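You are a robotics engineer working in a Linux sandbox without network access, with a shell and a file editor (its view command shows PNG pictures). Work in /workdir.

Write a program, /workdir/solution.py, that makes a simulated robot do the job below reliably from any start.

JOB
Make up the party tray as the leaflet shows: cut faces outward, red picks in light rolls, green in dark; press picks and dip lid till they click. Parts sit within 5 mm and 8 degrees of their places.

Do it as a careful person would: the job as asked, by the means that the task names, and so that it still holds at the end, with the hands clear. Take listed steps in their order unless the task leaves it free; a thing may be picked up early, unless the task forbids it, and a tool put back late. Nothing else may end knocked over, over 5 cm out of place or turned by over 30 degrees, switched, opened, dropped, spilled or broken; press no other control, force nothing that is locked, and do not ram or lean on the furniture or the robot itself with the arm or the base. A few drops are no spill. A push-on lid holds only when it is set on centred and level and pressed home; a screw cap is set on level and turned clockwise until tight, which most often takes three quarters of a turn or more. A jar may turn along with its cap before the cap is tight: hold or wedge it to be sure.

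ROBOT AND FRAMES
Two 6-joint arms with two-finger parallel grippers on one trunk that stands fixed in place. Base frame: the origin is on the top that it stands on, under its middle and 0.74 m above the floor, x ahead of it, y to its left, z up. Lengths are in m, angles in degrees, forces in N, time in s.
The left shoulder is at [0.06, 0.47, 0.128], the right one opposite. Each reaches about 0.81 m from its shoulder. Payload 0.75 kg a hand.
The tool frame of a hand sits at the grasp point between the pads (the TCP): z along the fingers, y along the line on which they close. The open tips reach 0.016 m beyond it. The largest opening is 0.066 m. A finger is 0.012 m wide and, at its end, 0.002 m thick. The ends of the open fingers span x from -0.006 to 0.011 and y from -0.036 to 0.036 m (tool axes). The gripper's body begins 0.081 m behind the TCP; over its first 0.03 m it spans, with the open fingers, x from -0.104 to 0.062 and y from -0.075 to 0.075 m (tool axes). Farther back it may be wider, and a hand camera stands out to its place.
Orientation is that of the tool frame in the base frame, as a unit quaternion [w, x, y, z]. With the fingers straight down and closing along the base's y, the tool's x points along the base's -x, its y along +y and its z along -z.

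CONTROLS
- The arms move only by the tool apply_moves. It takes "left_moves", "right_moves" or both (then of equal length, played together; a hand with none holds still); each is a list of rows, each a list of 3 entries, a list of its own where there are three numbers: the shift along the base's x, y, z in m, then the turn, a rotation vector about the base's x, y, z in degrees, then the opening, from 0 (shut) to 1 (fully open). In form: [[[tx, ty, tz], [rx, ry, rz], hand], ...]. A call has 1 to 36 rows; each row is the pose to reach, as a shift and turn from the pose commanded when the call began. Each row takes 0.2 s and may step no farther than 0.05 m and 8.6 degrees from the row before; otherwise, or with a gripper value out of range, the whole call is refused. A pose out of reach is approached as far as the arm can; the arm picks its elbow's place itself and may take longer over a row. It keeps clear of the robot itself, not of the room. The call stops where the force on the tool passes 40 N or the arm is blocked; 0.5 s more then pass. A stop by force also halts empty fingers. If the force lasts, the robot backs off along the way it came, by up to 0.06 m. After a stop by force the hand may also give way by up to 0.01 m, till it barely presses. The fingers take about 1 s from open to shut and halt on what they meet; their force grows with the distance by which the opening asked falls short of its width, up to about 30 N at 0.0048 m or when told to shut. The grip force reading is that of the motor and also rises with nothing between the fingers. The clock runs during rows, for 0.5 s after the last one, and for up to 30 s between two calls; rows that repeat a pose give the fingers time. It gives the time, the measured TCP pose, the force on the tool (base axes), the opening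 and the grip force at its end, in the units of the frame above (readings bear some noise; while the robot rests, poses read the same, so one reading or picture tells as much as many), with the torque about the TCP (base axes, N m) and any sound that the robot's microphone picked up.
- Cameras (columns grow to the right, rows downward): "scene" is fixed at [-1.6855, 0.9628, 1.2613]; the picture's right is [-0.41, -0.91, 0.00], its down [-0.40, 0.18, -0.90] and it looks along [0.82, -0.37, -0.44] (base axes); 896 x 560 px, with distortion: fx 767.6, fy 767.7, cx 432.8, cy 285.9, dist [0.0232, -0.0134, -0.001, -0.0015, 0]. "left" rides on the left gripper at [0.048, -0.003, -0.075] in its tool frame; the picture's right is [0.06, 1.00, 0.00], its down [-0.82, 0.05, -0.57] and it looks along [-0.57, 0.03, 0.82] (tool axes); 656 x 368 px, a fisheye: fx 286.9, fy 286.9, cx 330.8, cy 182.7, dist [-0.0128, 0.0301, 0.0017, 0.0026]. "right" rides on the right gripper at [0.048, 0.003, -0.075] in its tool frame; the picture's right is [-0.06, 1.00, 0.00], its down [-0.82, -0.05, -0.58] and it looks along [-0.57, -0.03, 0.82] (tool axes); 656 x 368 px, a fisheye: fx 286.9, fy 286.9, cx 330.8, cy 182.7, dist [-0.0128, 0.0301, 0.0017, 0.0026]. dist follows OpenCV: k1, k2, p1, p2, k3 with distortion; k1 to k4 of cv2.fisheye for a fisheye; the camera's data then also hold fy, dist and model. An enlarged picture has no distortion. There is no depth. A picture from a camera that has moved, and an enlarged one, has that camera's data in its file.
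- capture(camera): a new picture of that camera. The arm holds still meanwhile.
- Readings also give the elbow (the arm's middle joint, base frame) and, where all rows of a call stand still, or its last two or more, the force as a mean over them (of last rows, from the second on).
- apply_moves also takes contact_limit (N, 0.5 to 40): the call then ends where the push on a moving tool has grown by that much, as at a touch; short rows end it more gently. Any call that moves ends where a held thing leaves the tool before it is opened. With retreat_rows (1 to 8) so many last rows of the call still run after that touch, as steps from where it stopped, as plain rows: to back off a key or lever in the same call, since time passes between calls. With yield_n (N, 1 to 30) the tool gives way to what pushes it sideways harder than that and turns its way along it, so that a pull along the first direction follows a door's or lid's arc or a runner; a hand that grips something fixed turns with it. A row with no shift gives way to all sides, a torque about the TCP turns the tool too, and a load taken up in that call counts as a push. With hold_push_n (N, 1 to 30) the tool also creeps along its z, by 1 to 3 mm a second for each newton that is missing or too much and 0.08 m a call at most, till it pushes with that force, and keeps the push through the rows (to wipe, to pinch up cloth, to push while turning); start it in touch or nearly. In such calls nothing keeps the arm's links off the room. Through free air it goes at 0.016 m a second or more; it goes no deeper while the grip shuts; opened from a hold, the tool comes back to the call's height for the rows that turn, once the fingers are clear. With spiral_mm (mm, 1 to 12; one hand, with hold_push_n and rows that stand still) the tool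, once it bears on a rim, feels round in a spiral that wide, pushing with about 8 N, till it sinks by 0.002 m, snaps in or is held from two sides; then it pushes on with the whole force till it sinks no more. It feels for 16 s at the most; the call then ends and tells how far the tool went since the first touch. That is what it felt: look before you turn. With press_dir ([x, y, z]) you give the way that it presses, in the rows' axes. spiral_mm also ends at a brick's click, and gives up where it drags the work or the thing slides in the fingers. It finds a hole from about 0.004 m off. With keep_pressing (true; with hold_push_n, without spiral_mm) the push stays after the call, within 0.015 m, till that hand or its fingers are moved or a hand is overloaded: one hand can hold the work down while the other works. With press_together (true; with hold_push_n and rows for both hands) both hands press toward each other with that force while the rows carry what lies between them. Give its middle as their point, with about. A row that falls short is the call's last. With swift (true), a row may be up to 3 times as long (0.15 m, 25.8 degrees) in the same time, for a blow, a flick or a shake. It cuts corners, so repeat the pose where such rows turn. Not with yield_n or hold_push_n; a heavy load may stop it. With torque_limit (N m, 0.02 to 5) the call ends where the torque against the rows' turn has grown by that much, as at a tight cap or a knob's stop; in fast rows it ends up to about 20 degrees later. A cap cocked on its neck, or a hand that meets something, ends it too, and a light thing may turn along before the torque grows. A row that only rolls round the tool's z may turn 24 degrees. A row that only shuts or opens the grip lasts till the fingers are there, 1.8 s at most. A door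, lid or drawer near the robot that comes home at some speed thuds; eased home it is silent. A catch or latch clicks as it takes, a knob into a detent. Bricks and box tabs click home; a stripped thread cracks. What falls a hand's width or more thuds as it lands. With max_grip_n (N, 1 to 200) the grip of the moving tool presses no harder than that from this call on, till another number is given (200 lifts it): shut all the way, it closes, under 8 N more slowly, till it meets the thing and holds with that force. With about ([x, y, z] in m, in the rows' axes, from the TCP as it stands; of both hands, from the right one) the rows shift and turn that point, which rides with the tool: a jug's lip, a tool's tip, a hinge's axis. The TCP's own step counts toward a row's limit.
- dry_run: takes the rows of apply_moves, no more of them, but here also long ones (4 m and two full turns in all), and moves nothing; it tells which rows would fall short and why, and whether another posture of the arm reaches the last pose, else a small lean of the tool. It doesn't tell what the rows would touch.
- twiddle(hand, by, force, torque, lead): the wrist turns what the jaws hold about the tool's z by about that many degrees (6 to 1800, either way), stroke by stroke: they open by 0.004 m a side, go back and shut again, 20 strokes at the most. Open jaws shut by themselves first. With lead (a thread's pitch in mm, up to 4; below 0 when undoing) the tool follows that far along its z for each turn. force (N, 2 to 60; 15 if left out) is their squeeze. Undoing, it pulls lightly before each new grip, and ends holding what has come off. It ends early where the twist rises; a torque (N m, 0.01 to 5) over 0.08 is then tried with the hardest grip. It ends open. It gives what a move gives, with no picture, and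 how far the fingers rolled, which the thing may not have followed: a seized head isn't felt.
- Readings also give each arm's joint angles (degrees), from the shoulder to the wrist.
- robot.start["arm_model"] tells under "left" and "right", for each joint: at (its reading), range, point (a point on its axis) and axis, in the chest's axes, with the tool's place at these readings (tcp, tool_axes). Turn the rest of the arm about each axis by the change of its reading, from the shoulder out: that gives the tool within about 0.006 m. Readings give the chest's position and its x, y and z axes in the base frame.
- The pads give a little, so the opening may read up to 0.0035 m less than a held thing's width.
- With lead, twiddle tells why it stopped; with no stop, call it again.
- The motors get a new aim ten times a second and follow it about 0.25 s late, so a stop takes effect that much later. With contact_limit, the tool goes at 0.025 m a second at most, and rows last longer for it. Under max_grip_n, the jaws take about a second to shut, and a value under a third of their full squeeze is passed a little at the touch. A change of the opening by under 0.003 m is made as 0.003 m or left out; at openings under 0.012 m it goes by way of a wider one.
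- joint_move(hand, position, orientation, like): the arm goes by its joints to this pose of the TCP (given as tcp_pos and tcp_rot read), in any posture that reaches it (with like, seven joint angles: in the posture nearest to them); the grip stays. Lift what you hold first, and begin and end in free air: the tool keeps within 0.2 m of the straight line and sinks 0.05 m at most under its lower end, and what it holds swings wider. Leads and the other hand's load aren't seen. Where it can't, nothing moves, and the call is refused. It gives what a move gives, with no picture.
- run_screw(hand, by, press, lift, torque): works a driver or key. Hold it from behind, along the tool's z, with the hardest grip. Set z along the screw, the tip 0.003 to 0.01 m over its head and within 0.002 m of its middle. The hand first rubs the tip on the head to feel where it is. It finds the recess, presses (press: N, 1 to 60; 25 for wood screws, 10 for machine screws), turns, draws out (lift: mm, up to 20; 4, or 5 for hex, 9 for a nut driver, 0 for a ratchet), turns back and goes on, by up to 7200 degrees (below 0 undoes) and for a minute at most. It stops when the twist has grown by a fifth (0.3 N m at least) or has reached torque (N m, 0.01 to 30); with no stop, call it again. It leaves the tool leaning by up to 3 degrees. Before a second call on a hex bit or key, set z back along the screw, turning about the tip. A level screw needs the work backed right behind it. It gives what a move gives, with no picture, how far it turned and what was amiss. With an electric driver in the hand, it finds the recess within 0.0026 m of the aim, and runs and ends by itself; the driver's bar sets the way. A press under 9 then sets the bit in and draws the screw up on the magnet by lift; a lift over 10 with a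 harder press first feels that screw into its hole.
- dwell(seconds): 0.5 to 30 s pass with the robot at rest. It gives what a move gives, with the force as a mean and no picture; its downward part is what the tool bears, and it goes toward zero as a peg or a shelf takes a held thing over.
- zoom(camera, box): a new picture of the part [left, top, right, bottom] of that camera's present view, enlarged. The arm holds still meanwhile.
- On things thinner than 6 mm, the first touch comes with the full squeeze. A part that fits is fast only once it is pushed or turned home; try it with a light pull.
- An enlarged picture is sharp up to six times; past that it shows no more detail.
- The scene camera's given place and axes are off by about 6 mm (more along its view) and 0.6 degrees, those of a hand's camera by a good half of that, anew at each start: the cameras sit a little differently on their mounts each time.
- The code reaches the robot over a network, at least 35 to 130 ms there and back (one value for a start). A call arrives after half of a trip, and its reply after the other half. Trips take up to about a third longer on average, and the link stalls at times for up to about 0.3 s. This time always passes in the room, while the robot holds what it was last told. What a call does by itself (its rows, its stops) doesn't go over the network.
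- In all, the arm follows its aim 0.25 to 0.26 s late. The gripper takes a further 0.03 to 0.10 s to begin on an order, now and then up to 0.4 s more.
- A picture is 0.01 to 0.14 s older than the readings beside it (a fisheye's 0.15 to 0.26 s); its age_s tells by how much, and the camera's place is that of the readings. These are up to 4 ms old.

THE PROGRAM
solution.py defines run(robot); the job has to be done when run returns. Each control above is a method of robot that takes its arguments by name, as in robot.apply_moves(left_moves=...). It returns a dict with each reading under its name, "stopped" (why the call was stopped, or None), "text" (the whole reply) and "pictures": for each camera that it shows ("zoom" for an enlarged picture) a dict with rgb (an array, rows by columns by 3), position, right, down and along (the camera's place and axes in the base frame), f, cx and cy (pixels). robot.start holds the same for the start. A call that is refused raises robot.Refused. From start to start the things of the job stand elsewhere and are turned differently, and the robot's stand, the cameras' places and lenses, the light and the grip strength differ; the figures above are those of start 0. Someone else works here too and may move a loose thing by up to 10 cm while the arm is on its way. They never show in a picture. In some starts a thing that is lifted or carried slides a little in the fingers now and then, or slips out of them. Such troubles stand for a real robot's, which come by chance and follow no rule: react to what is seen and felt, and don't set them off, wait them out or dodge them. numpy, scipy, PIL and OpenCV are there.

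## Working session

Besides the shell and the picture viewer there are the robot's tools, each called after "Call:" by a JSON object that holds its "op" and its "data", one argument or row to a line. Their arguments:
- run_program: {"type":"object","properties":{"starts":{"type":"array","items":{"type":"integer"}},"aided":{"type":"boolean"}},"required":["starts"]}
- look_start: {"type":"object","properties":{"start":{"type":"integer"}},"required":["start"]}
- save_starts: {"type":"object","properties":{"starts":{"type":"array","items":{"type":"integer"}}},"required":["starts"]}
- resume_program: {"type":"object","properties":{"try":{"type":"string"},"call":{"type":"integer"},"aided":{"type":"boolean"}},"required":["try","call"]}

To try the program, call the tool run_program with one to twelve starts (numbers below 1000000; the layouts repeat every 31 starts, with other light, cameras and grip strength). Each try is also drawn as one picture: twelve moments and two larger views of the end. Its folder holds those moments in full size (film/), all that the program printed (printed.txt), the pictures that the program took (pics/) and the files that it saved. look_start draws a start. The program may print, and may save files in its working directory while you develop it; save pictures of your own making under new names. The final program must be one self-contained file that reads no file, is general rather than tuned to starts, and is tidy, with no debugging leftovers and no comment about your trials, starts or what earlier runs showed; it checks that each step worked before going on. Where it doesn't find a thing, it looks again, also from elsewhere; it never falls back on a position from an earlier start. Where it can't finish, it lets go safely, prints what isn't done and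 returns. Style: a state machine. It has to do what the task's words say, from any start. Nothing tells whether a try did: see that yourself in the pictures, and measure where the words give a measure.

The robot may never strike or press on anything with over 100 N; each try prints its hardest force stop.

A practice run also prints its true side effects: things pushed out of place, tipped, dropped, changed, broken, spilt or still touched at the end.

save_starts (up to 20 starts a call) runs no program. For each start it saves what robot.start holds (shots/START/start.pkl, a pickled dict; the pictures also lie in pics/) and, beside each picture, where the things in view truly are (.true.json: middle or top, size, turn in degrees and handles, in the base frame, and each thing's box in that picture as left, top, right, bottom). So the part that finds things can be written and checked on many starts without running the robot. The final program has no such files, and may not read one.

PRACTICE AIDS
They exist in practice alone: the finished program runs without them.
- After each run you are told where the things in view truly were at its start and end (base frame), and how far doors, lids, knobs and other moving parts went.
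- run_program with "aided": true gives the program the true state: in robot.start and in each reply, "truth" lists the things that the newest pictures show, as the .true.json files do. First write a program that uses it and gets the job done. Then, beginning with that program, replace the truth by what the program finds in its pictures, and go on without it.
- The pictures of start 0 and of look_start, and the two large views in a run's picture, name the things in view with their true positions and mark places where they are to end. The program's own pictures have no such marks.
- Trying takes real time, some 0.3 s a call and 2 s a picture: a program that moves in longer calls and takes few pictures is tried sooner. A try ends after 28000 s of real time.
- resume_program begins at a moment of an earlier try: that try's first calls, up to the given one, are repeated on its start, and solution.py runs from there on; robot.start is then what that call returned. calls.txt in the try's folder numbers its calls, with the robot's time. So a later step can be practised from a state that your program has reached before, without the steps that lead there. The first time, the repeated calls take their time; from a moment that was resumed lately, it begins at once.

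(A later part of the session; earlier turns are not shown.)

```bash
cd /workdir && cat src/80_job.py
```

```text
# ----------------------------------------------------------------- the job

class State(Enum):
    CALIBRATE = auto()
    SURVEY = auto()
    CHOOSE = auto()
    APPROACH = auto()
    GRASP = auto()
    CARRY = auto()
    LINE_UP = auto()
    SET_DOWN = auto()
    PRESS = auto()
    CHECK = auto()
    INSPECT = auto()
    RECOVER = auto()
    DONE = auto()
    GIVE_UP = auto()


class TrayMaker:
    """The state machine: each state is a method that gives the next state or raises Trouble."""

    # Poses of the left hand as x, y, z, yaw and lean; the right hand takes their mirror images.
    PARK = (0.26, 0.52, 0.26, 0, 0)
    SIDE_VIEWS = ((0.41, 0.49, 0.33, 40, 5), (0.41, 0.48, 0.33, 0, 20), (0.26, 0.50, 0.33, -100, 0))
    PLATTER_VIEWS = ((0.38, 0.05, 0.18, -100, 20), (0.40, 0.17, 0.29, -60, 0), (0.30, 0.20, 0.31, -20, 0),
                     (0.24, 0.08, 0.30, 40, 0), (0.26, 0.06, 0.18, -30, 40))
    ELSEWHERE = ((0, 0, 0, 0, 0), (-0.03, 0.05, -0.02, 12, 4), (0.02, 0.07, 0.01, -12, -4))
    TRIES_PER_PLACE = 6

    def __init__(self, robot):
        self.arms = Arm(robot, "left"), Arm(robot, "right")
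        self.table = Table()
        self.planner = Planner(self.table, self.arms)
        self.arm = self.move = self.goal = None
        self.part = self.place = None
        self.pictures, self.tours = [], 0
        self.inspected = set()
        self.setbacks, self.reason = Counter(), ""

    def run(self):
        state = State.CALIBRATE
        while state not in (State.DONE, State.GIVE_UP):
            try:
                state = getattr(self, state.name.lower())()
            except Trouble as trouble:
                state = self.setback(str(trouble), State.RECOVER)
        self.withdraw()
        if state is State.GIVE_UP:
            left = Counter(place.name for place in self.pending)
            print(f"Not done: {', '.join(f'{count} x {name}' for name, count in left.items()) or 'the last check'} ({self.reason}).")

    def setback(self, reason, state):
        """Go on to that state, unless too much has gone wrong without progress."""
        self.reason = reason
        self.setbacks[len(self.pending)] += 1
        return state if self.setbacks[len(self.pending)] < self.TRIES_PER_PLACE else State.GIVE_UP

    @property
    def pending(self):
        return [place for place in self.table.places if not place.done]

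    # Getting about

    def go(self, arm, pose):
        """Take an arm to a pose; the other one gets out of the way first."""
        if self.arm not in (None, arm):
            self.park(self.arm)
        self.arm = arm
        for q in self.planner.route(arm, pose):
            arm.swing(q)

    def park(self, arm):
        self.go(arm, arm.station(*self.PARK))

    def tour(self, arms, views):
        """Wide pictures from those views, shifted a little from one tour to the next."""
        shift, pictures = self.ELSEWHERE[self.tours % len(self.ELSEWHERE)], []
        self.tours += 1
        for arm in sorted(arms, key=lambda arm: arm is not self.arm):
            for view in views[::-1] if arm is self.arm and self.tours > 1 else views:
                pose = arm.station(*np.add(view, shift))
                self.go(arm, pose if arm.spare(pose) > 0 else arm.station(*view))
                pictures.append(arm.photograph(Arm.WIDE))
        return pictures

    def look_at_place(self):
        """A close picture; if the hand is at a place, the platter and what the place lies on are fitted in it."""
        picture = self.arm.photograph()
        if self.place:
            self.table.sight_platter(picture)
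            if isinstance(self.place.base, Roll):
                self.table.sight(self.place.base, [picture], 0.002, 0.0005, 0.01, 0.03)
        return picture

    def tool_goal(self, height=0.0):
        """The tool pose that puts the held part that high over its goal."""
        return shifted((self.place.pose if self.place else self.move.rest) @ self.goal, UP * height) @ inv(self.part.local)

    # The states

    def calibrate(self):
        for arm in self.arms:
            arm.open(Arm.OPEN)
            self.park(arm)
        self.arm = None
        pictures = self.tour(self.arms, self.SIDE_VIEWS + self.PLATTER_VIEWS)
        self.table.platter.pose = calibrate(self.table.platter, pictures)
        self.pictures = pictures
        return State.SURVEY

    def survey(self):
        table = self.table
        pictures, self.pictures = self.pictures or self.tour(self.arms, self.SIDE_VIEWS + self.PLATTER_VIEWS), []
        table.find_platter(pictures)
        table.find_fixtures(pictures)
        table.confirm(table.parts, pictures)
        for kind in (Roll, Cup, Pick, Lid):
            table.search(kind, pictures)
        table.assign()
        missing = [part.name for part in table.parts if part.local is None]
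        if missing and self.setbacks[len(self.pending)] < 2:
            return self.setback(f"the {missing[0]} is not found", State.SURVEY)
        return State.CHOOSE

    def choose(self):
        pending = self.pending
        if self.table.held_by(self.arm):
            return State.CARRY
        if len(pending) in (6, 0) and len(pending) not in self.inspected:
            return State.INSPECT
        if not pending:
            return State.DONE
        places = [place for place in pending if place.name == pending[0].name]
        self.place = next((place for place in places if place.part and place.presses < 2), None)
        if self.place:
            self.part = self.place.part
            return State.PRESS
        self.move = self.planner.best_move(places)
        self.part, self.place = self.move.part, self.move.place
        return State.APPROACH

    def approach(self):
        arm, part, hold = self.move.arm, self.part, self.move.hold
        self.go(arm, backed(part.pose @ hold, Planner.BACK))
        arm.open(self.move.grip.opening * MM)
        planned, pictures = part.pose @ hold, [arm.photograph()]
        self.table.sight_resting(part, pictures, 0.005, 0.002, 0.07, 0.1)
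        change = between(planned, part.pose @ hold)
        if norm(change[:3]) > 8 * MM or norm(change[3:]) > 10 * DEG:
            return self.setback(f"the {part.name} keeps moving", State.CHOOSE)
        arm.line(backed(part.pose @ hold, Planner.BACK / 2))
        arm.trim(backed(part.pose @ hold, Planner.BACK / 2), Arm.TIP, 1.2 * MM, 3 * MM, 2)
        self.table.sight_resting(part, pictures + [arm.photograph()], 0.002, 0.001, 0.04, 0.05)
        return State.GRASP

    def grasp(self):
        arm, part, grip = self.arm, self.part, self.move.grip
        arm.line(part.pose @ self.move.hold, 0.03)
        arm.trim(part.pose @ self.move.hold, Arm.TIP, 1.2 * MM, 2 * MM, 3)
        for force in part.FORCES:
            arm.close(force)
        if abs(arm.width - grip.width * MM) > 0.004:
            raise Trouble(f"the fingers did not close on the {part.name} as they should")
        part.attach(arm)
        part.local = shifted(part.local, [0, -apply(part.local, UP * grip.height * MM)[1], 0])
        for place in self.table.places:
            if place is self.place or place.part is part:
                place.part, place.clicked, place.presses = None, False, 0
        arm.line(shifted(arm.pose, UP * part.RISE), 0.03)
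        return State.CARRY

    def carry(self):
        arm, part = self.arm, self.part
        if self.place and self.place.base is None:
            raise Trouble(f"what the {part.name} goes on is missing")
        pose = self.place.pose if self.place else self.move.rest
        goal = self.planner.goal(self.move, [pose])
        if goal is None:
            return self.put_aside()
        self.goal = inv(pose) @ goal
        over = next(self.planner.raised(arm, self.tool_goal(), [max(0.075 - goal[2, 3], part.RISE + 0.01), part.RISE]))
        self.go(arm, over)
        self.table.sight(part, [self.look_at_place()], 0.004, 0.004, 0.1, 0.04)
        goal = self.planner.goal(self.move, [self.place.pose if self.place else pose])
        if goal is None:
            return self.put_aside()
        self.goal = inv(self.place.pose if self.place else pose) @ goal
        return State.LINE_UP

    def put_aside(self):
        """The part sits in the hand so that it cannot go to its goal: choose a spot for a new grip."""
        part = self.part
        rests = self.planner.rests(part, self.table.relief(part), part.RESTS[not part.STANDS:])
        rest = self.planner.goal(self.move, rests) if rests else None
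        if rest is None:
            raise Trouble(f"the {part.name} cannot be put down as it is held")
        self.place, self.move = None, self.move._replace(place=None, rest=rest)
        return self.setback(f"the {part.name} has slid in the fingers", State.CARRY)

    def line_up(self):
        arm, part = self.arm, self.part
        self.go(arm, self.tool_goal(part.RISE))
        height, hub = part.SINK + 0.007, part.local[:3, 3]
        arm.line(self.tool_goal(height), 0.04)
        for leeway in (0.9, 1.1, 1.4, 1.8):
            arm.trim(self.tool_goal(height), hub, 0.8 * MM, 3 * MM, 2)
            self.table.sight(part, [self.look_at_place()], 0.002, 0.002, 0.04, 0.03)
            error = between(part.pose, self.tool_goal() @ part.local)
            if norm(error[:2]) < leeway * MM and norm(error[3:]) < 2 * leeway * DEG:
                return State.SET_DOWN
        return self.setback(f"the {part.name} cannot be lined up", State.CARRY)

    def set_down(self):
        arm, part = self.arm, self.part
        arm.clicked = False
        if self.place and isinstance(part, Pick):
            entered = self.tool_goal(part.SINK - 0.008)
            if arm.land(entered) > 4.5 * MM:
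                arm.line(self.tool_goal(part.RISE))
                return self.setback(f"the {part.name} missed its hole", State.CARRY)
            arm.trim(entered, Arm.TIP, MM, 5 * MM, 2)
        arm.land(self.tool_goal())
        if self.place and isinstance(part, Pick) and not arm.clicked:
            arm.press(Arm.TIP)
        if self.place:
            self.place.clicked = arm.clicked
        self.let_go()
        return State.CHECK

    def let_go(self):
        self.part.attach(self.place.base if self.place else None)
        self.arm.open(self.part.release(self.move.grip))

    def press(self):
        part, place = self.part, self.place
        arm, tool = self.planner.press(part)
        hold = inv(part.pose) @ tool
        self.go(arm, backed(tool, Planner.BACK))
        self.table.sight(part, [self.look_at_place()], 0.002, 0.002, 0.03, 0.03)
        arm.close(15)
        arm.line(shifted(part.pose @ hold, UP * 0.008))
        arm.trim(shifted(part.pose @ hold, UP * 0.008), Arm.TIP, 0.8 * MM, 3 * MM)
        arm.clicked = False
        place.presses += 1
        arm.land(part.pose @ hold)
        arm.press(Arm.TIP)
        place.clicked = arm.clicked
        if place.clicked:
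            part.pose = shifted(part.pose, UP * (place.pose[2, 3] - part.pose[2, 3]))
        arm.line(shifted(arm.pose, UP * 0.012))
        return State.CHECK if place.clicked else self.setback(f"the {part.name} does not click", State.CHECK)

    def check(self):
        arm, part, place = self.arm, self.part, self.place
        arm.line(backed(arm.pose, 0.04))
        if arm.opening == 0:
            arm.open(0.04)
        picture = self.look_at_place()
        self.table.sight(part, [picture], 0.003, 0.002, 0.06, 0.06)
        self.table.assign()
        if place and place.part is not part:
            return self.setback(f"the {part.name} does not sit in its place", State.CHOOSE)
        if place and not part.PROUD:
            self.bed(part, place, [picture])
        return State.CHOOSE

    def bed(self, part, place, pictures):
        """Fit a seated part again, knowing that it stands flat on the platter."""
        seen = inv(place.pose) @ part.pose
        part.pose = place.pose @ frame(rz(heading(seen[:3, 0])), apply(seen, part.HUB) * [1, 1, 0])
        self.table.sight(part, pictures, 0.002, 0.0003, 0.005, 0.04)

    def inspect(self):
        """Look the tray over from several sides: before the picks go in, and at the end."""
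        stage, table = len(self.pending), self.table
        pictures = self.tour([self.arm], self.PLATTER_VIEWS)
        table.find_platter(pictures)
        table.confirm([place.part for place in table.places if place.part and not place.clicked], pictures)
        table.assign()
        if len(self.pending) > stage:
            raise Trouble(f"a {self.pending[0].name} is not in its place")
        self.inspected.add(stage)
        return State.CHOOSE

    def recover(self):
        """Free the hand, and find out anew where everything is."""
        arm = self.arm
        load = self.table.held_by(arm)
        if load and arm.width < (self.move.grip.width - 6) * MM:
            self.table.forget(load)
            load = None
        if not load:
            arm.open(min(arm.width + 0.014, Arm.OPEN))
        return State.SURVEY if self.table.platter.local is not None else State.CALIBRATE

    def withdraw(self):
        """Put down whatever is still held and take the hand away."""
        with suppress(Trouble):
            if self.table.held_by(self.arm):
                self.put_aside()
                self.goal = np.eye(4)
                self.go(self.arm, self.tool_goal(self.part.RISE))
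                self.arm.land(self.tool_goal())
                self.let_go()
        with suppress(Trouble):
            self.park(self.arm)


def run(robot):
    TrayMaker(robot).run()
```

```bash
cd /workdir && cat src/10_geometry.py src/20_kinematics.py src/30_picture.py
```

```text
"""Make up the party tray: dip, lid, light rolls, dark rolls, red picks, green picks.

The hand cameras survey the table and calibrate the arms against the platter. Every part is then
found by fitting its shape to the edges in the pictures, looked at again before it is gripped,
lined up over its place by sight and checked once it has been let go. Lengths are in metres and
angles in radians unless a factor MM or DEG says otherwise.
"""

import re
import time
from collections import Counter, namedtuple
from contextlib import suppress
from enum import Enum, auto
from functools import cached_property
from itertools import product

import cv2
import numpy as np
from scipy.optimize import least_squares
from scipy.spatial import ConvexHull
from scipy.spatial.transform import Rotation

MM = 1e-3
DEG = np.pi / 180
UP = np.array([0.0, 0.0, 1.0])


class Trouble(Exception):
    """A step did not work out; the text says what was seen or felt."""


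class Stopped(Trouble):
    """The robot ended a move early."""


# ---------------------------------------------------------------- geometry

def about(axis, angle):
    """Rotation matrices about the x, y or z axis, for an angle or an array of angles."""
    matrix = np.zeros(np.shape(angle) + (3, 3))
    a, b = (axis + 1) % 3, (axis + 2) % 3
    matrix[..., axis, axis] = 1
    matrix[..., a, a] = matrix[..., b, b] = np.cos(angle)
    matrix[..., b, a] = np.sin(angle)
    matrix[..., a, b] = -np.sin(angle)
    return matrix


def rx(angle):
    return about(0, angle)


def ry(angle):
    return about(1, angle)


def rz(angle):
    return about(2, angle)


def rot(vector):
    return cv2.Rodrigues(np.array(vector, float))[0]


def rotvec(matrix):
    return Rotation.from_matrix(matrix).as_rotvec()


def norm(vector):
    return np.linalg.norm(vector, axis=-1)


def unit(vector):
    return np.asarray(vector, float) / (norm(vector)[..., None] + 1e-12)


def frame(rotation=np.eye(3), position=(0, 0, 0)):
    """A 4 x 4 pose, or an array of them."""
    pose = np.zeros(np.broadcast_shapes(np.shape(rotation)[:-2], np.shape(position)[:-1]) + (4, 4))
    pose[..., :3, :3], pose[..., :3, 3], pose[..., 3, 3] = rotation, position, 1
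    return pose


def inv(pose):
    return np.linalg.inv(pose)


def apply(pose, points):
    """Points taken from the pose's frame into its parent's; each pose of an array takes them all."""
    origin = pose[..., :3, 3] if np.ndim(points) == 1 else pose[..., None, :3, 3]
    return np.asarray(points, float) @ np.swapaxes(pose[..., :3, :3], -1, -2) + origin


def shifted(pose, shift):
    return frame(pose[..., :3, :3], pose[..., :3, 3] + shift)


def backed(pose, distance):
    """A tool pose drawn back along the fingers."""
    return shifted(pose, -distance * pose[..., :3, 2])


def nudged(pose, step):
    """The pose shifted by step[:3] and turned about its own origin by step[3:]."""
    return frame(rot(step[3:6]) @ pose[:3, :3], pose[:3, 3] + step[:3])


def between(a, b):
    """The step that nudges pose a into pose b."""
    return np.r_[b[:3, 3] - a[:3, 3], rotvec(b[:3, :3] @ a[:3, :3].T)]


def heading(vector):
    return np.arctan2(vector[..., 1], vector[..., 0])


def tilt_of(pose):
    return np.arccos(np.clip(pose[..., 2, 2], -1, 1))


def downward(yaw, lean=0.0):
    """Fingers down, camera facing along yaw, fingertips swung that way by lean."""
    return rz(yaw) @ ry(np.pi - lean)


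def turns(count):
    return np.arange(count) * 2 * np.pi / count


def lattice(*axes):
    """All combinations of the values given for each coordinate."""
    return np.stack(np.meshgrid(*axes, indexing="ij"), -1).reshape(-1, len(axes)).astype(float)


def circle(radius, height=0.0, count=48):
    """Points on a level circle, and the outward direction at each."""
    outward = rz(turns(count))[:, :, 0]
    return outward * radius + UP * height, outward


def rectangle(half_x, half_y, middle, rotation=np.eye(3)):
    """Points on the sides of a rectangle, and the outward direction at each."""
    ends, sides = (np.linspace(-0.9, 0.9, int(half / 0.01) + 1) for half in (half_y, half_x))
    points = np.vstack([lattice([-1, 1], ends, [0]), lattice(sides, [-1, 1], [0])])
    return (points * [half_x, half_y, 0]) @ rotation.T + middle, np.trunc(points) @ rotation.T


def block(*spans):
    """Corners of a box from its spans in mm."""
    return lattice(*spans) * MM


def turned(*profile):
    """Corners of a round, convex piece from (radius, height) pairs in mm."""
    return np.vstack([circle(radius * MM, height * MM, 32)[0] for radius, height in profile])


def extruded(profile, half_length):
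    """Corners of a piece from one half of its section, (x, z) in mm, drawn out along y."""
    return np.array([(sx * x, sy * half_length, z) for x, z in profile for sx in (-1, 1) for sy in (-1, 1)]) * MM


# -------------------------------------------------------------- kinematics

class Linkage:
    """Six joints: waist, shoulder, elbow, forearm roll, wrist pitch, wrist roll."""

    LOW = np.array([-150, -60, 27, -100, 18, -166]) * DEG
    HIGH = np.array([150, 64, 165, 100, 119, 166]) * DEG
    STIFFNESS = np.array([150, 250, 280, 70, 130, 30])

    def __init__(self, start, side):
        model = start["arm_model"][side]
        point = np.array(model["point"])
        self.signs = np.array([-1, 1, 1, -1, 1, -1]) if side == "left" else np.ones(6)
        q = self.angles(model["at"])
        self.shoulder = point[1] + np.array(start["chest position"])
        self.upper = (rz(q[0]) @ ry(q[1])).T @ (point[3] - point[1]) * [1, 0, 1]
        self.fore = norm(point[5] - point[3])
        self.hand = norm(np.array(model["tcp"]) - point[5])

    def angles(self, reading):
        return np.array(reading)[[0, 1, 3, 4, 5, 6]] * self.signs * DEG

    def chain(self, q):
        """Tool pose, a point on each joint's axis, and the axes, for one set of angles or many."""
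        q = np.moveaxis(q, -1, 0)
        waist = rz(q[0])
        arm = waist @ ry(q[1])
        elbow = self.shoulder + arm @ self.upper
        fore = arm @ ry(q[2])
        wrist = elbow + fore[..., 2] * self.fore
        rolled = fore @ rz(q[3])
        hand = rolled @ ry(q[4])
        pose = frame(hand @ rz(q[5]), wrist + hand[..., 2] * self.hand)
        points = np.broadcast_arrays(self.shoulder, self.shoulder, elbow, wrist, wrist, wrist)
        axes = waist[..., 2], waist[..., 1], waist[..., 1], fore[..., 2], rolled[..., 1], hand[..., 2]
        return pose, np.array(points), np.array(axes)

    def forward(self, q):
        return self.chain(q)[0]

    def jacobian(self, q, point=(0, 0, 0)):
        pose, points, axes = self.chain(q)
        return np.vstack([np.cross(axes, apply(pose, point) - points).T, axes.T])

    def inverse(self, pose):
        """Joint angles for a pose or an array of poses; one out of reach leaves the elbow straight."""
        wrist = pose[..., :3, 3] - self.hand * pose[..., :3, 2] - self.shoulder
        upper, crook = norm(self.upper), np.arctan2(self.upper[0], self.upper[2])
        cosine = np.clip((norm(wrist) ** 2 - upper ** 2 - self.fore ** 2) / (2 * upper * self.fore), -1, 1)
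        bend, waist = np.arccos(cosine), heading(wrist)
        lift = (np.arctan2(norm(wrist[..., :2]), wrist[..., 2]) - crook
                - np.arctan2(self.fore * np.sin(bend), upper + self.fore * cosine))
        w = ry(-lift - bend - crook) @ rz(-waist) @ pose[..., :3, :3]
        return np.stack([waist, lift, bend + crook, heading(w[..., 2]), tilt_of(w),
                         np.arctan2(w[..., 2, 1], -w[..., 2, 0])], -1)

    def sag_and_stick(self, q):
        """How far each motor's aim leads it at rest, and the half width of its dead band."""
        pose, points, axes = self.chain(q)
        moment = (0.4 * (points[2] - points[1]) + 0.3 * (points[2] + points[3] - 2 * points[1])
                  + 0.9 * (apply(pose, [-0.01, 0, -0.11]) - points[1]))
        load = -9.81 * np.cross(moment, UP) @ axes[1]
        sag = np.array([0, -0.06 - 0.155 * load, -0.5, 0, -0.08, 0])
        stick = np.array([0.13, 0.2 + 0.085 * abs(load), 0.3, 0.15, 0.17, 0.15])
        return sag * DEG, stick * DEG


# ---------------------------------------------------------------- pictures

def ramp(image, low, high):
    return np.clip((image - low) / (high - low), 0, 1)


def camera_pose(data):
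    axes = np.array([data["right"], data["down"], data["along"]], float).T
    return frame(rot(rotvec(axes)), data["position"])


def finger_points(points, width, side):
    """Points of a finger, given in mm from its pad, in the tool frame."""
    return (np.array(points, float) * MM + [0, width / 2, 0]) * [1, side, 1]


class Picture:
    """An undistorted picture from a hand camera, with the hand's state when it was taken."""

    FINGER = (((-1.5, 0, 16.5), (9.2, 0, 16.5), (9.2, 0.5, 15), (-22, 5.7, -45), (19, 17.5, -28), (19, 3, -28)),
              ((19, 3, -28), (19, 70, -28), (-22, 5.7, -45), (25, 3, -50), (25, 70, -50), (-28, 7, -60)))

    def __init__(self, arm, rgb, f, centre):
        self.arm, self.q, self.width = arm, arm.q, arm.width
        self.rgb, self.f, self.centre = np.ascontiguousarray(rgb), f, np.array(centre)
        self.register()

    def register(self):
        """Place the picture by the arm's present calibration."""
        self.tool = self.arm.pose_at(self.q)
        self.camera = self.tool @ self.arm.mount
        self.eye = self.camera[:3, 3]

    def depth(self, points):
        return (points - self.eye) @ self.camera[:3, 2]

    def project(self, points):
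        seen = (np.asarray(points) - self.eye) @ self.camera[:3, :3]
        return np.clip(seen[..., :2] / np.maximum(seen[..., 2:], 1e-3) * self.f + self.centre, -9000, 9000)

    def scale(self, point):
        """Pixels to a metre at that point."""
        return self.f / max(self.depth(point), 0.02)

    def read(self, image, points):
        return self.sample(image, self.project(points))

    @staticmethod
    def sample(image, pixels):
        grid = np.asarray(pixels, np.float32)
        flat = grid.reshape(-1, grid.shape[-2], 2)
        values = cv2.remap(image, flat[..., 0], flat[..., 1], cv2.INTER_LINEAR, borderValue=0)
        return values.reshape(grid.shape[:-1] + image.shape[2:])

    def outline(self, points):
        """Mask of the convex hull of the points."""
        mask = np.zeros(self.rgb.shape[:2], np.uint8)
        hull = cv2.convexHull(self.project(points).astype(np.float32))
        return cv2.fillConvexPoly(mask, np.round(hull * 8).astype(np.int32), 1, shift=3)

    @cached_property
    def colour(self):
        """Red, green and blue, lightly smoothed and with the camera's colour cast taken out."""
        return cv2.GaussianBlur(self.rgb.astype(np.float32), (0, 0), 0.7) * self.arm.balance

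    @cached_property
    def grey(self):
        return self.colour.mean(2)

    @cached_property
    def blue(self):
        return self.colour[..., 2].copy()

    @cached_property
    def green(self):
        return self.colour[..., 1] - self.colour[..., 0]

    @cached_property
    def warm(self):
        """Bright where bread or filling is seen, dark on the grey and white things."""
        chroma = np.max([self.tint(0, 2), self.tint(1, 2), self.tint(0, 1)], 0)
        return 120 * ramp(chroma, 0.09, 0.26) + 50 * ramp(chroma, 0.3, 0.55)

    @cached_property
    def vivid(self):
        return np.dstack([self.colour, self.warm])

    @cached_property
    def clear(self):
        """Mask of what the fingers leave in view."""
        hidden = sum(self.outline(apply(self.tool, finger_points(part, self.width, side)))
                     for part in self.FINGER for side in (-1, 1))
        hidden[[0, -1]] = hidden[:, [0, -1]] = 1
        grow = 2 * int(self.f / 90) + 1
        return (cv2.dilate(hidden, np.ones((grow, grow), np.uint8)) == 0).astype(np.uint8)

    def tint(self, more, less):
        """By how much one colour channel outweighs another, as a logarithm."""
        return np.log((self.colour[..., more] + 8) / (self.colour[..., less] + 8))

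    def normals(self, points, along, outward):
        """Pixels of points on edges, and the edges' normals in the picture."""
        pixels = self.project(points)
        tangent = self.project(points + 1e-4 * along) - pixels
        normals = unit(tangent[:, ::-1] * [1, -1])
        facing = ((self.project(points + 1e-4 * outward) - pixels) * normals).sum(1)
        return pixels, normals * np.where(facing < 0, -1, 1)[:, None]

    def contour(self, pieces, count):
        """Points, pixels and normals along the outer contour of convex pieces."""
        rings = [piece[cv2.convexHull(self.project(piece).astype(np.float32), returnPoints=False)[:, 0]] for piece in pieces]
        corners = [self.project(ring) for ring in rings]
        sides = [np.roll(ring, -1, 0) - ring for ring in corners]
        outwards = [unit(side[:, ::-1] * [1, -1]) for side in sides]
        pitch = max(norm(side).sum() for side in sides) / count + 1e-6
        rows = []
        for k, ring in enumerate(rings):
            length = np.r_[0, np.cumsum(norm(sides[k]))]
            at = np.interp(np.arange(pitch / 2, length[-1], pitch), length, np.arange(len(length)))
            index = at.astype(int)
            points = ring[index] + (np.roll(ring, -1, 0) - ring)[index] * (at - index)[:, None]
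            pixels = self.project(points)
            outer = np.ones(len(at), bool)
            for other in set(range(len(rings))) - {k}:
                outer &= ((pixels[:, None] - corners[other]) * outwards[other]).sum(2).max(1) > 0
            rows.append(np.c_[points, pixels, outwards[k][index]][outer])
        return np.hsplit(np.vstack(rows), [3, 5])

    def edges(self, image, points, pixels, normals, reach, sign, faint, mask):
        """Seek the steepest step of the image along each normal.

        Each row of the result holds point, pixel found, normal and weight (0 where there is no step).
        A step is faint below that share of the brightness. Points that the mask hides are left out.
        """
        keep = self.sample(mask, pixels) > 0 if len(pixels) else []
        if not np.any(keep):
            return np.zeros((0, 8))
        points, pixels, normals = points[keep], pixels[keep], normals[keep]
        pitch = max(0.5, reach / 30)
        steps = np.arange(-reach - 2 * pitch, reach + 2.01 * pitch, pitch)
        lines = pixels[:, None] + steps[:, None] * normals[:, None]
        profile = self.sample(image, lines)
        slope = (profile[:, 2:] - profile[:, :-2]) / np.sqrt(2 * pitch)
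        slope = norm(slope) if slope.ndim == 3 else slope * sign if sign else np.abs(slope)
        slope = slope * self.sample(mask, lines[:, 1:-1]) / (self.sample(self.grey, lines).mean(1, keepdims=True) + 8)
        best = (slope * (1 - 0.3 * (steps[1:-1] / reach) ** 2))[:, 1:-1].argmax(1) + 1
        before, peak, after = (slope[np.arange(len(best)), best + k] for k in (-1, 0, 1))
        offset = steps[best + 1] + pitch * np.clip((before - after) / 2 / np.minimum(before - 2 * peak + after, -1e-9), -1, 1)
        found = pixels + offset[:, None] * normals
        cross = self.sample(image, found[:, None] + 1.5 * np.stack([normals, -normals, *(normals[:, ::-1] * [[[1, -1]], [[-1, 1]]])], 1))
        across, along = (norm((cross[:, k] - cross[:, k + 1]).reshape(len(found), -1)) for k in (0, 2))
        weight = np.where((peak > faint) & (along < 0.7 * across), np.minimum(1, peak / faint / 3), 0)
        return np.c_[points, found, normals, weight]


class Fit:
    """A pose moved until a shape's edges lie on the edges found in the pictures.

    match(pose, picture, reach) gives the edges. Spread says how far the hub may be from the guess
    (along the base's axes) and how far the shape may be turned (about its own axes). Share is the
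    part of the visible edges that ended up on the shape.
    """

    def __init__(self, match, guess, pictures, reaches, spread, grain=0.6, hub=(0, 0, 0)):
        hub = frame(position=hub)
        pose = guess = guess @ hub
        whiten = np.diag(1 / np.array(spread, float))
        whiten[3:, 3:] = whiten[3:, 3:] @ guess[:3, :3].T
        prior = whiten.T @ whiten
        self.count = self.share = 0
        for reach in reaches if pictures else ():
            found = [(picture, match(pose @ inv(hub), picture, reach * picture.f / 380)) for picture in pictures]
            found = [(picture, apply(inv(pose), rows[:, :3]), rows[:, 3:5], rows[:, 5:7], rows[:, 7])
                     for picture, rows in found]
            weight = np.concatenate([item[4] for item in found])
            tolerance = max(grain, reach / 6)
            for _ in range(4):
                misfit, slopes = self.linearised(pose, found)
                trust = weight / (1 + (misfit / tolerance) ** 2) / (3 * tolerance) ** 2
                gradient = slopes.T @ (trust * misfit) + prior @ between(guess, pose)
                pose = nudged(pose, -np.linalg.solve(slopes.T @ (slopes * trust[:, None]) + prior, gradient))
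            self.count = int(np.sum((weight > 0) & (np.abs(misfit) < 2 * grain)))
            self.share = self.count / max(len(weight), 25)
        self.pose = pose @ inv(hub)

    @staticmethod
    def linearised(pose, found):
        misfits, slopes = [], []
        for picture, points, pixels, normals, _ in found:
            points = apply(pose, points)
            flat = (picture.project(points) - picture.centre) / picture.f
            zoom = picture.f / np.maximum(picture.depth(points), 1e-3)
            pull = np.c_[normals, -(normals * flat).sum(1)] @ picture.camera[:3, :3].T * zoom[:, None]
            misfits.append(((flat * picture.f + picture.centre - pixels) * normals).sum(1))
            slopes.append(np.c_[pull, np.cross(points - pose[:3, 3], pull)])
        return np.concatenate(misfits), np.vstack(slopes)
```

```bash
cd /workdir && cat src/35_overhead.py src/40_things.py
```

```text
# ---------------------------------------------------- the table from above

class Grid:
    """Square cells over the table top; a map's rows run along y and its columns along x."""

    CELL, CORNER, SIZE = 0.002, np.array([-0.06, -0.62]), (420, 620)
    GROUND = np.stack(np.meshgrid(*map(np.arange, SIZE)), -1) * CELL + CORNER

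    def cells(self, points):
        """Row and column of the cell under each point."""
        index = np.clip(np.rint((points[..., :2] - self.CORNER) / self.CELL).astype(int), 0, np.array(self.SIZE) - 1)
        return index[..., 1], index[..., 0]

    def disc(self, radius):
        offsets = np.arange(-int(radius / self.CELL + 0.01), int(radius / self.CELL + 0.01) + 1) * self.CELL
        return (np.hypot(offsets, offsets[:, None]) <= radius + 1e-4).astype(np.float32)


class Relief(Grid):
    """The height of everything on the table, in one map for each of the margins kept round it."""

    MARGINS = np.array([0, 2, 4, 6, 10, 16, 24]) * MM

    def __init__(self, solids):
        top = np.zeros(self.SIZE[::-1], np.float32)
        for solid in solids:
            window = tuple(slice(index.min(), index.max() + 1) for index in self.cells(solid))
            ground, sides, faces = self.GROUND[window], ConvexHull(solid[:, :2]).equations, ConvexHull(solid).equations
            faces = faces[faces[:, 2] > 0.05]
            inside = (ground @ sides[:, :2].T + sides[:, 2]).max(2) < self.CELL / 4
            height = (-(ground @ faces[:, :2].T + faces[:, 3]) / faces[:, 2]).min(2)
            top[window] = np.maximum(top[window], inside * height)
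        self.tops = np.dstack([cv2.dilate(top, np.uint8(self.disc(margin))) for margin in self.MARGINS])

    def under(self, points, margin=0.0):
        """The greatest height within that margin of each point."""
        return self.tops[self.cells(points)][..., np.sum(self.MARGINS <= margin) - 1]

    def room(self, points, caution=1.0):
        """How many of the margins each set of points keeps: 0 if a point lies inside something.

        Caution is the share of a margin that a point also has to keep from what lies under it.
        """
        above = points[..., 2:] - self.tops[self.cells(points)]
        return (above > np.multiply.outer(caution, self.MARGINS)).all(-2).sum(-1)


class Overhead(Grid):
    """Maps of the table top, each merged from several pictures at one height."""

    def __init__(self, masks, relief):
        self.masks, self.relief = masks, relief
        self.worths = {}
        for picture in masks:
            away = np.dstack([self.GROUND - picture.eye[:2], np.full(self.SIZE[::-1], 0.03 - picture.eye[2])])
            distance = norm(away)
            fair = np.clip((-away[..., 2] / distance - 0.55) / 0.25, 0, 1) * np.clip((0.7 - distance) / 0.2, 0, 1)
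            self.worths[picture] = np.float32(fair * (away @ picture.camera[:3, 2] > 0))

    def flat(self, picture, image, height):
        """The image as it falls on a level plane."""
        lens = np.array([[picture.f, 0, picture.centre[0]], [0, picture.f, picture.centre[1]], [0, 0, 1]])
        plane = np.c_[np.eye(3)[:, :2] * self.CELL, np.r_[self.CORNER, height] - picture.eye]
        return cv2.warpPerspective(image, lens @ picture.camera[:3, :3].T @ plane, self.SIZE,
                                   flags=cv2.INTER_LINEAR | cv2.WARP_INVERSE_MAP)

    def worth(self, picture, height):
        """How well the picture shows each cell: 0 where it is hidden, far off or seen at a slant."""
        return self.worths[picture] * self.flat(picture, self.masks[picture], height)

    def patches(self, marks, heights, radius):
        """For each height, how fully a level disc is marked in all the pictures that see it."""
        disc = self.disc(radius) / self.disc(radius).sum()
        marked = {picture: marks(picture) for picture in self.masks}
        scores = {}
        for height in heights:
            worths = {picture: self.worth(picture, height) for picture in marked}
            total = sum(worths[picture] * self.flat(picture, image, height) for picture, image in marked.items())
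            scores[height] = cv2.filter2D(total, -1, disc) / (cv2.filter2D(sum(worths.values()), -1, disc) + 0.1)
        return scores

    def rings(self, heights, inner, outer):
        """For each height, how nearly the edges round a cell close to a circle between those radii."""
        band = self.disc(outer)
        offsets = np.arange(len(band)) - len(band) // 2
        spoke = offsets + 1j * offsets[:, None]
        band = band * (np.abs(spoke) * self.CELL > inner) * np.exp(2j * np.angle(spoke))
        arcs = [band * (np.cos(np.angle(spoke) - turn) > np.cos(np.pi / 8)) for turn in turns(8)]
        scores = {}
        for height in heights:
            total = weight = 0
            for picture in self.masks:
                worth = cv2.erode(self.worth(picture, height), np.ones((5, 5)))
                flat = np.log(cv2.GaussianBlur(self.flat(picture, picture.grey, height), (0, 0), 0.7) + 8)
                slope = cv2.Sobel(flat, -1, 1, 0) + 1j * cv2.Sobel(flat, -1, 0, 1)
                total = total + worth * slope ** 2 / (np.abs(slope) ** 2 + 0.1 ** 2)
                weight = weight + worth
            edges = total / (weight + 0.2)
            along = [sum(cv2.filter2D(np.float32(part(edges)), -1, np.float32(part(arc) / np.abs(arc).sum()))
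                         for part in (np.real, np.imag)) for arc in arcs]
            scores[height] = np.sort(along, 0)[:4].mean(0)
        return scores

    def peaks(self, scores, least, radius, count):
        """The best points of those maps where there is room on the table for a thing of that radius."""
        floor = self.relief.under(self.GROUND, 0.8 * radius)
        stack = np.array([score * (floor < height + 0.008) for height, score in scores.items()])
        score = stack.max(0) * (np.abs(self.GROUND - [0.39, 0]) < [0.36, 0.58]).all(2)
        for _ in range(count):
            cell = np.unravel_index(score.argmax(), score.shape)
            if score[cell] < least:
                return
            yield np.r_[self.GROUND[cell], list(scores)[stack[:, cell[0], cell[1]].argmax()]]
            score[norm(self.GROUND - self.GROUND[cell]) < radius + 0.015] = 0


# ------------------------------------------------------------------ things

class Thing:
    """Something made of convex pieces; its pose follows the base that it is attached to."""

    PIECES = ()
    HUB = np.zeros(3)

    def __init__(self, name):
        self.name = name
        self.base = self.local = None

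    @property
    def pose(self):
        return self.local if self.base is None else self.base.pose @ self.local

    @pose.setter
    def pose(self, pose):
        self.local = pose if self.base is None else inv(self.base.pose) @ pose

    def attach(self, base):
        pose, self.base = self.pose, base
        self.pose = pose

    @property
    def centre(self):
        return apply(self.pose, self.HUB)

    def solids(self):
        return [apply(self.pose, piece) for piece in self.PIECES]

    def fit(self, guess, masks, reaches, spread, grain=0.6, **options):
        """Fit the shape to the pictures, given with a mask of where each may show it."""
        return Fit(lambda pose, picture, reach: self.match(pose, picture, reach, masks[picture], **options),
                   guess, list(masks), reaches, spread, grain, self.HUB)

    @staticmethod
    def line(pose, picture, points, outward, normal=UP):
        """Points, pixels and normals of an edge that lies in the plane with that normal."""
        points, along, outward = apply(pose, points), np.cross(normal, outward) @ pose[:3, :3].T, outward @ pose[:3, :3].T
        return points, *picture.normals(points, along, outward)


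class Fixture(Thing):
    """A large, flat thing that is lighter (SHADE 1) or darker (-1) than what lies round its rim."""

    RIM, NORMAL, SHADE = None, UP, 1

    def sweep(self, masks, places):
        """Of the places (x, y, yaw), the pose whose rim shows the best step in brightness."""
        poses = frame(rz(places[:, 2]), places * [1, 1, 0])
        inside, outside = (apply(poses, self.RIM[0] + self.RIM[1] * side * 0.009) for side in (-1, 1))
        score = 0
        for picture, mask in masks.items():
            image = np.dstack([np.log(picture.grey + 8), mask])
            within, without = picture.read(image, inside), picture.read(image, outside)
            step = np.clip(self.SHADE * (within - without)[..., 0], -0.15, 0.15)
            score = score + (step * (within[..., 1] * without[..., 1] > 0.99)).sum(1)
        return poses[np.argmax(score)]

    def match(self, pose, picture, reach, mask):
        return picture.edges(picture.grey, *self.line(pose, picture, *self.RIM, self.NORMAL), reach, 0, 0.02, mask)

    def locate(self, masks, places):
        """Find the thing at one of the places."""
        fit = self.fit(self.sweep(masks, places), masks, (12, 8, 6, 4, 3), [0.02, 0.02, 1e-4, 1e-4, 1e-4, 0.1], 1.0)
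        if fit.share > 0.35:
            self.pose = fit.pose
        elif self.local is None:
            raise Trouble(f"the {self.name} is not seen")


class Board(Fixture):
    RIM = rectangle(0.16, 0.14, [0, 0, 0.01])
    PIECES = (block((-160, 160), (-140, 140), (0, 10)),)


class RackBoard(Board):
    """The cutting board that carries the rack for the picks."""

    RACK = rectangle(0.015, 0.125, [0.1155, 0, 0.032])
    RIM = np.vstack([Board.RIM[0], RACK[0]]), np.vstack([Board.RIM[1], -RACK[1]])
    PIECES = (*Board.PIECES, block((100.5, 130.5), (-125, 125), (10, 32)))


class Leaflet(Fixture):
    """The leaflet leans back from its lower edge, which is its y axis."""

    RIM = rectangle(0.15, 0.21, [0.075, 0, 0.135], ry(-60 * DEG))
    NORMAL = ry(-60 * DEG)[:, 2]
    PIECES = (np.vstack([block((-1, 195), (-210, 210), (0, 6)), block((149, 155), (-210, 210), (266,))]),)


def pocket_walls():
    """Points and outward directions along both shoulders of the platter's ring and pocket walls."""
    walls = [(points, outward * side) for side, (points, outward) in ((-1, circle(0.0215, 0.0095)), (1, circle(0.0258, 0.0103)))]
    along = np.linspace(-0.021, 0.021, 7)[:, None]
    for pocket, quarter in product(turns(6), range(4)):
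        out, side = rz(pocket + quarter * np.pi / 2).T[:2]
        for facing, span in zip((-1, 1), (0.0283, 0.0318) if quarter % 2 else (0.027, 0.0306)):
            walls.append((rz(pocket) @ [0.088, 0, 0.0074] + span * out + along * side, np.tile(facing * out, (7, 1))))
    return tuple(np.vstack(part) for part in zip(*walls))


class Platter(Fixture):
    """The platter; its x axis points to the far pocket, and pocket k lies at k * 60 degrees."""

    RADIUS, FLOOR, POCKET = 0.146, 0.0035, 0.088
    RIM, SHADE = circle(RADIUS, 0.0145, 96), -1
    CREST, EDGE, WALLS = circle(0.1408, 0.016, 96), circle(0.128, FLOOR, 96), pocket_walls()
    PIECES = (turned((146, 0), (146, 3.5)), turned((26, 0), (26, 10)),
              *(np.array([rz(turn + side * 7.5 * DEG) @ [r, 0, z] for side in (-1, 1) for r, z in
                          ((0.128, 0.003), (0.141, 0.016), (0.147, 0.016), (0.147, 0))]) for turn in turns(24)),
              *(apply(frame(rz(pocket)) @ frame(rz(quarter), [0.088, 0, 0]), block((27, 32), (-31, 31), (0, 9.5)))
                for pocket in turns(6) for quarter in turns(4)))

    @property
    def level(self):
        return frame(rz(heading(self.pose[:3, 0])), self.pose[:3, 3])

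    def match(self, pose, picture, reach, mask, detail=4):
        """Edges found for the outer rim, its crest, the edge of the floor and the pocket walls."""
        edges = ((self.RIM, 1, 0.1, -9, 0.9), (self.CREST, 0, 0.04, -9, 9),
                 (self.EDGE, 0, 0.04, -9, 0.8), (self.WALLS, -1, 0.04, 0.2, 9))
        eye, rows = apply(inv(pose), picture.eye), []
        for (points, outward), sign, faint, least, most in edges[:detail]:
            facing = ((eye - points) * outward).sum(1) / (eye - points)[:, 2]
            shown = (facing > least) & (facing < most)
            rows.append(picture.edges(picture.grey, *self.line(pose, picture, points[shown], outward[shown]), reach, sign, faint, mask))
        return np.vstack(rows)

    def find(self, masks, near, spread):
        """Fit the platter from a rough guess: first its rim, then its turn, then all its edges."""
        around = np.arange(-0.15, 0.15, 0.006)
        start = self.sweep(masks, lattice(near[0, 3] + around, near[1, 3] + around, [heading(near[:3, 0])]))
        start = self.fit(start, masks, (25, 15, 8, 4, 3), spread, detail=1).pose
        fits = [self.fit(start @ frame(rz(turn)), masks, (6, 4), spread) for turn in np.arange(-28, 30, 4) * DEG]
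        fits = [self.fit(fit.pose, masks, (6, 5, 4, 3, 2, 1.5), spread, 0.4) for fit in sorted(fits, key=lambda fit: -fit.count)[:3]]
        return max(fits, key=lambda fit: fit.count)
```

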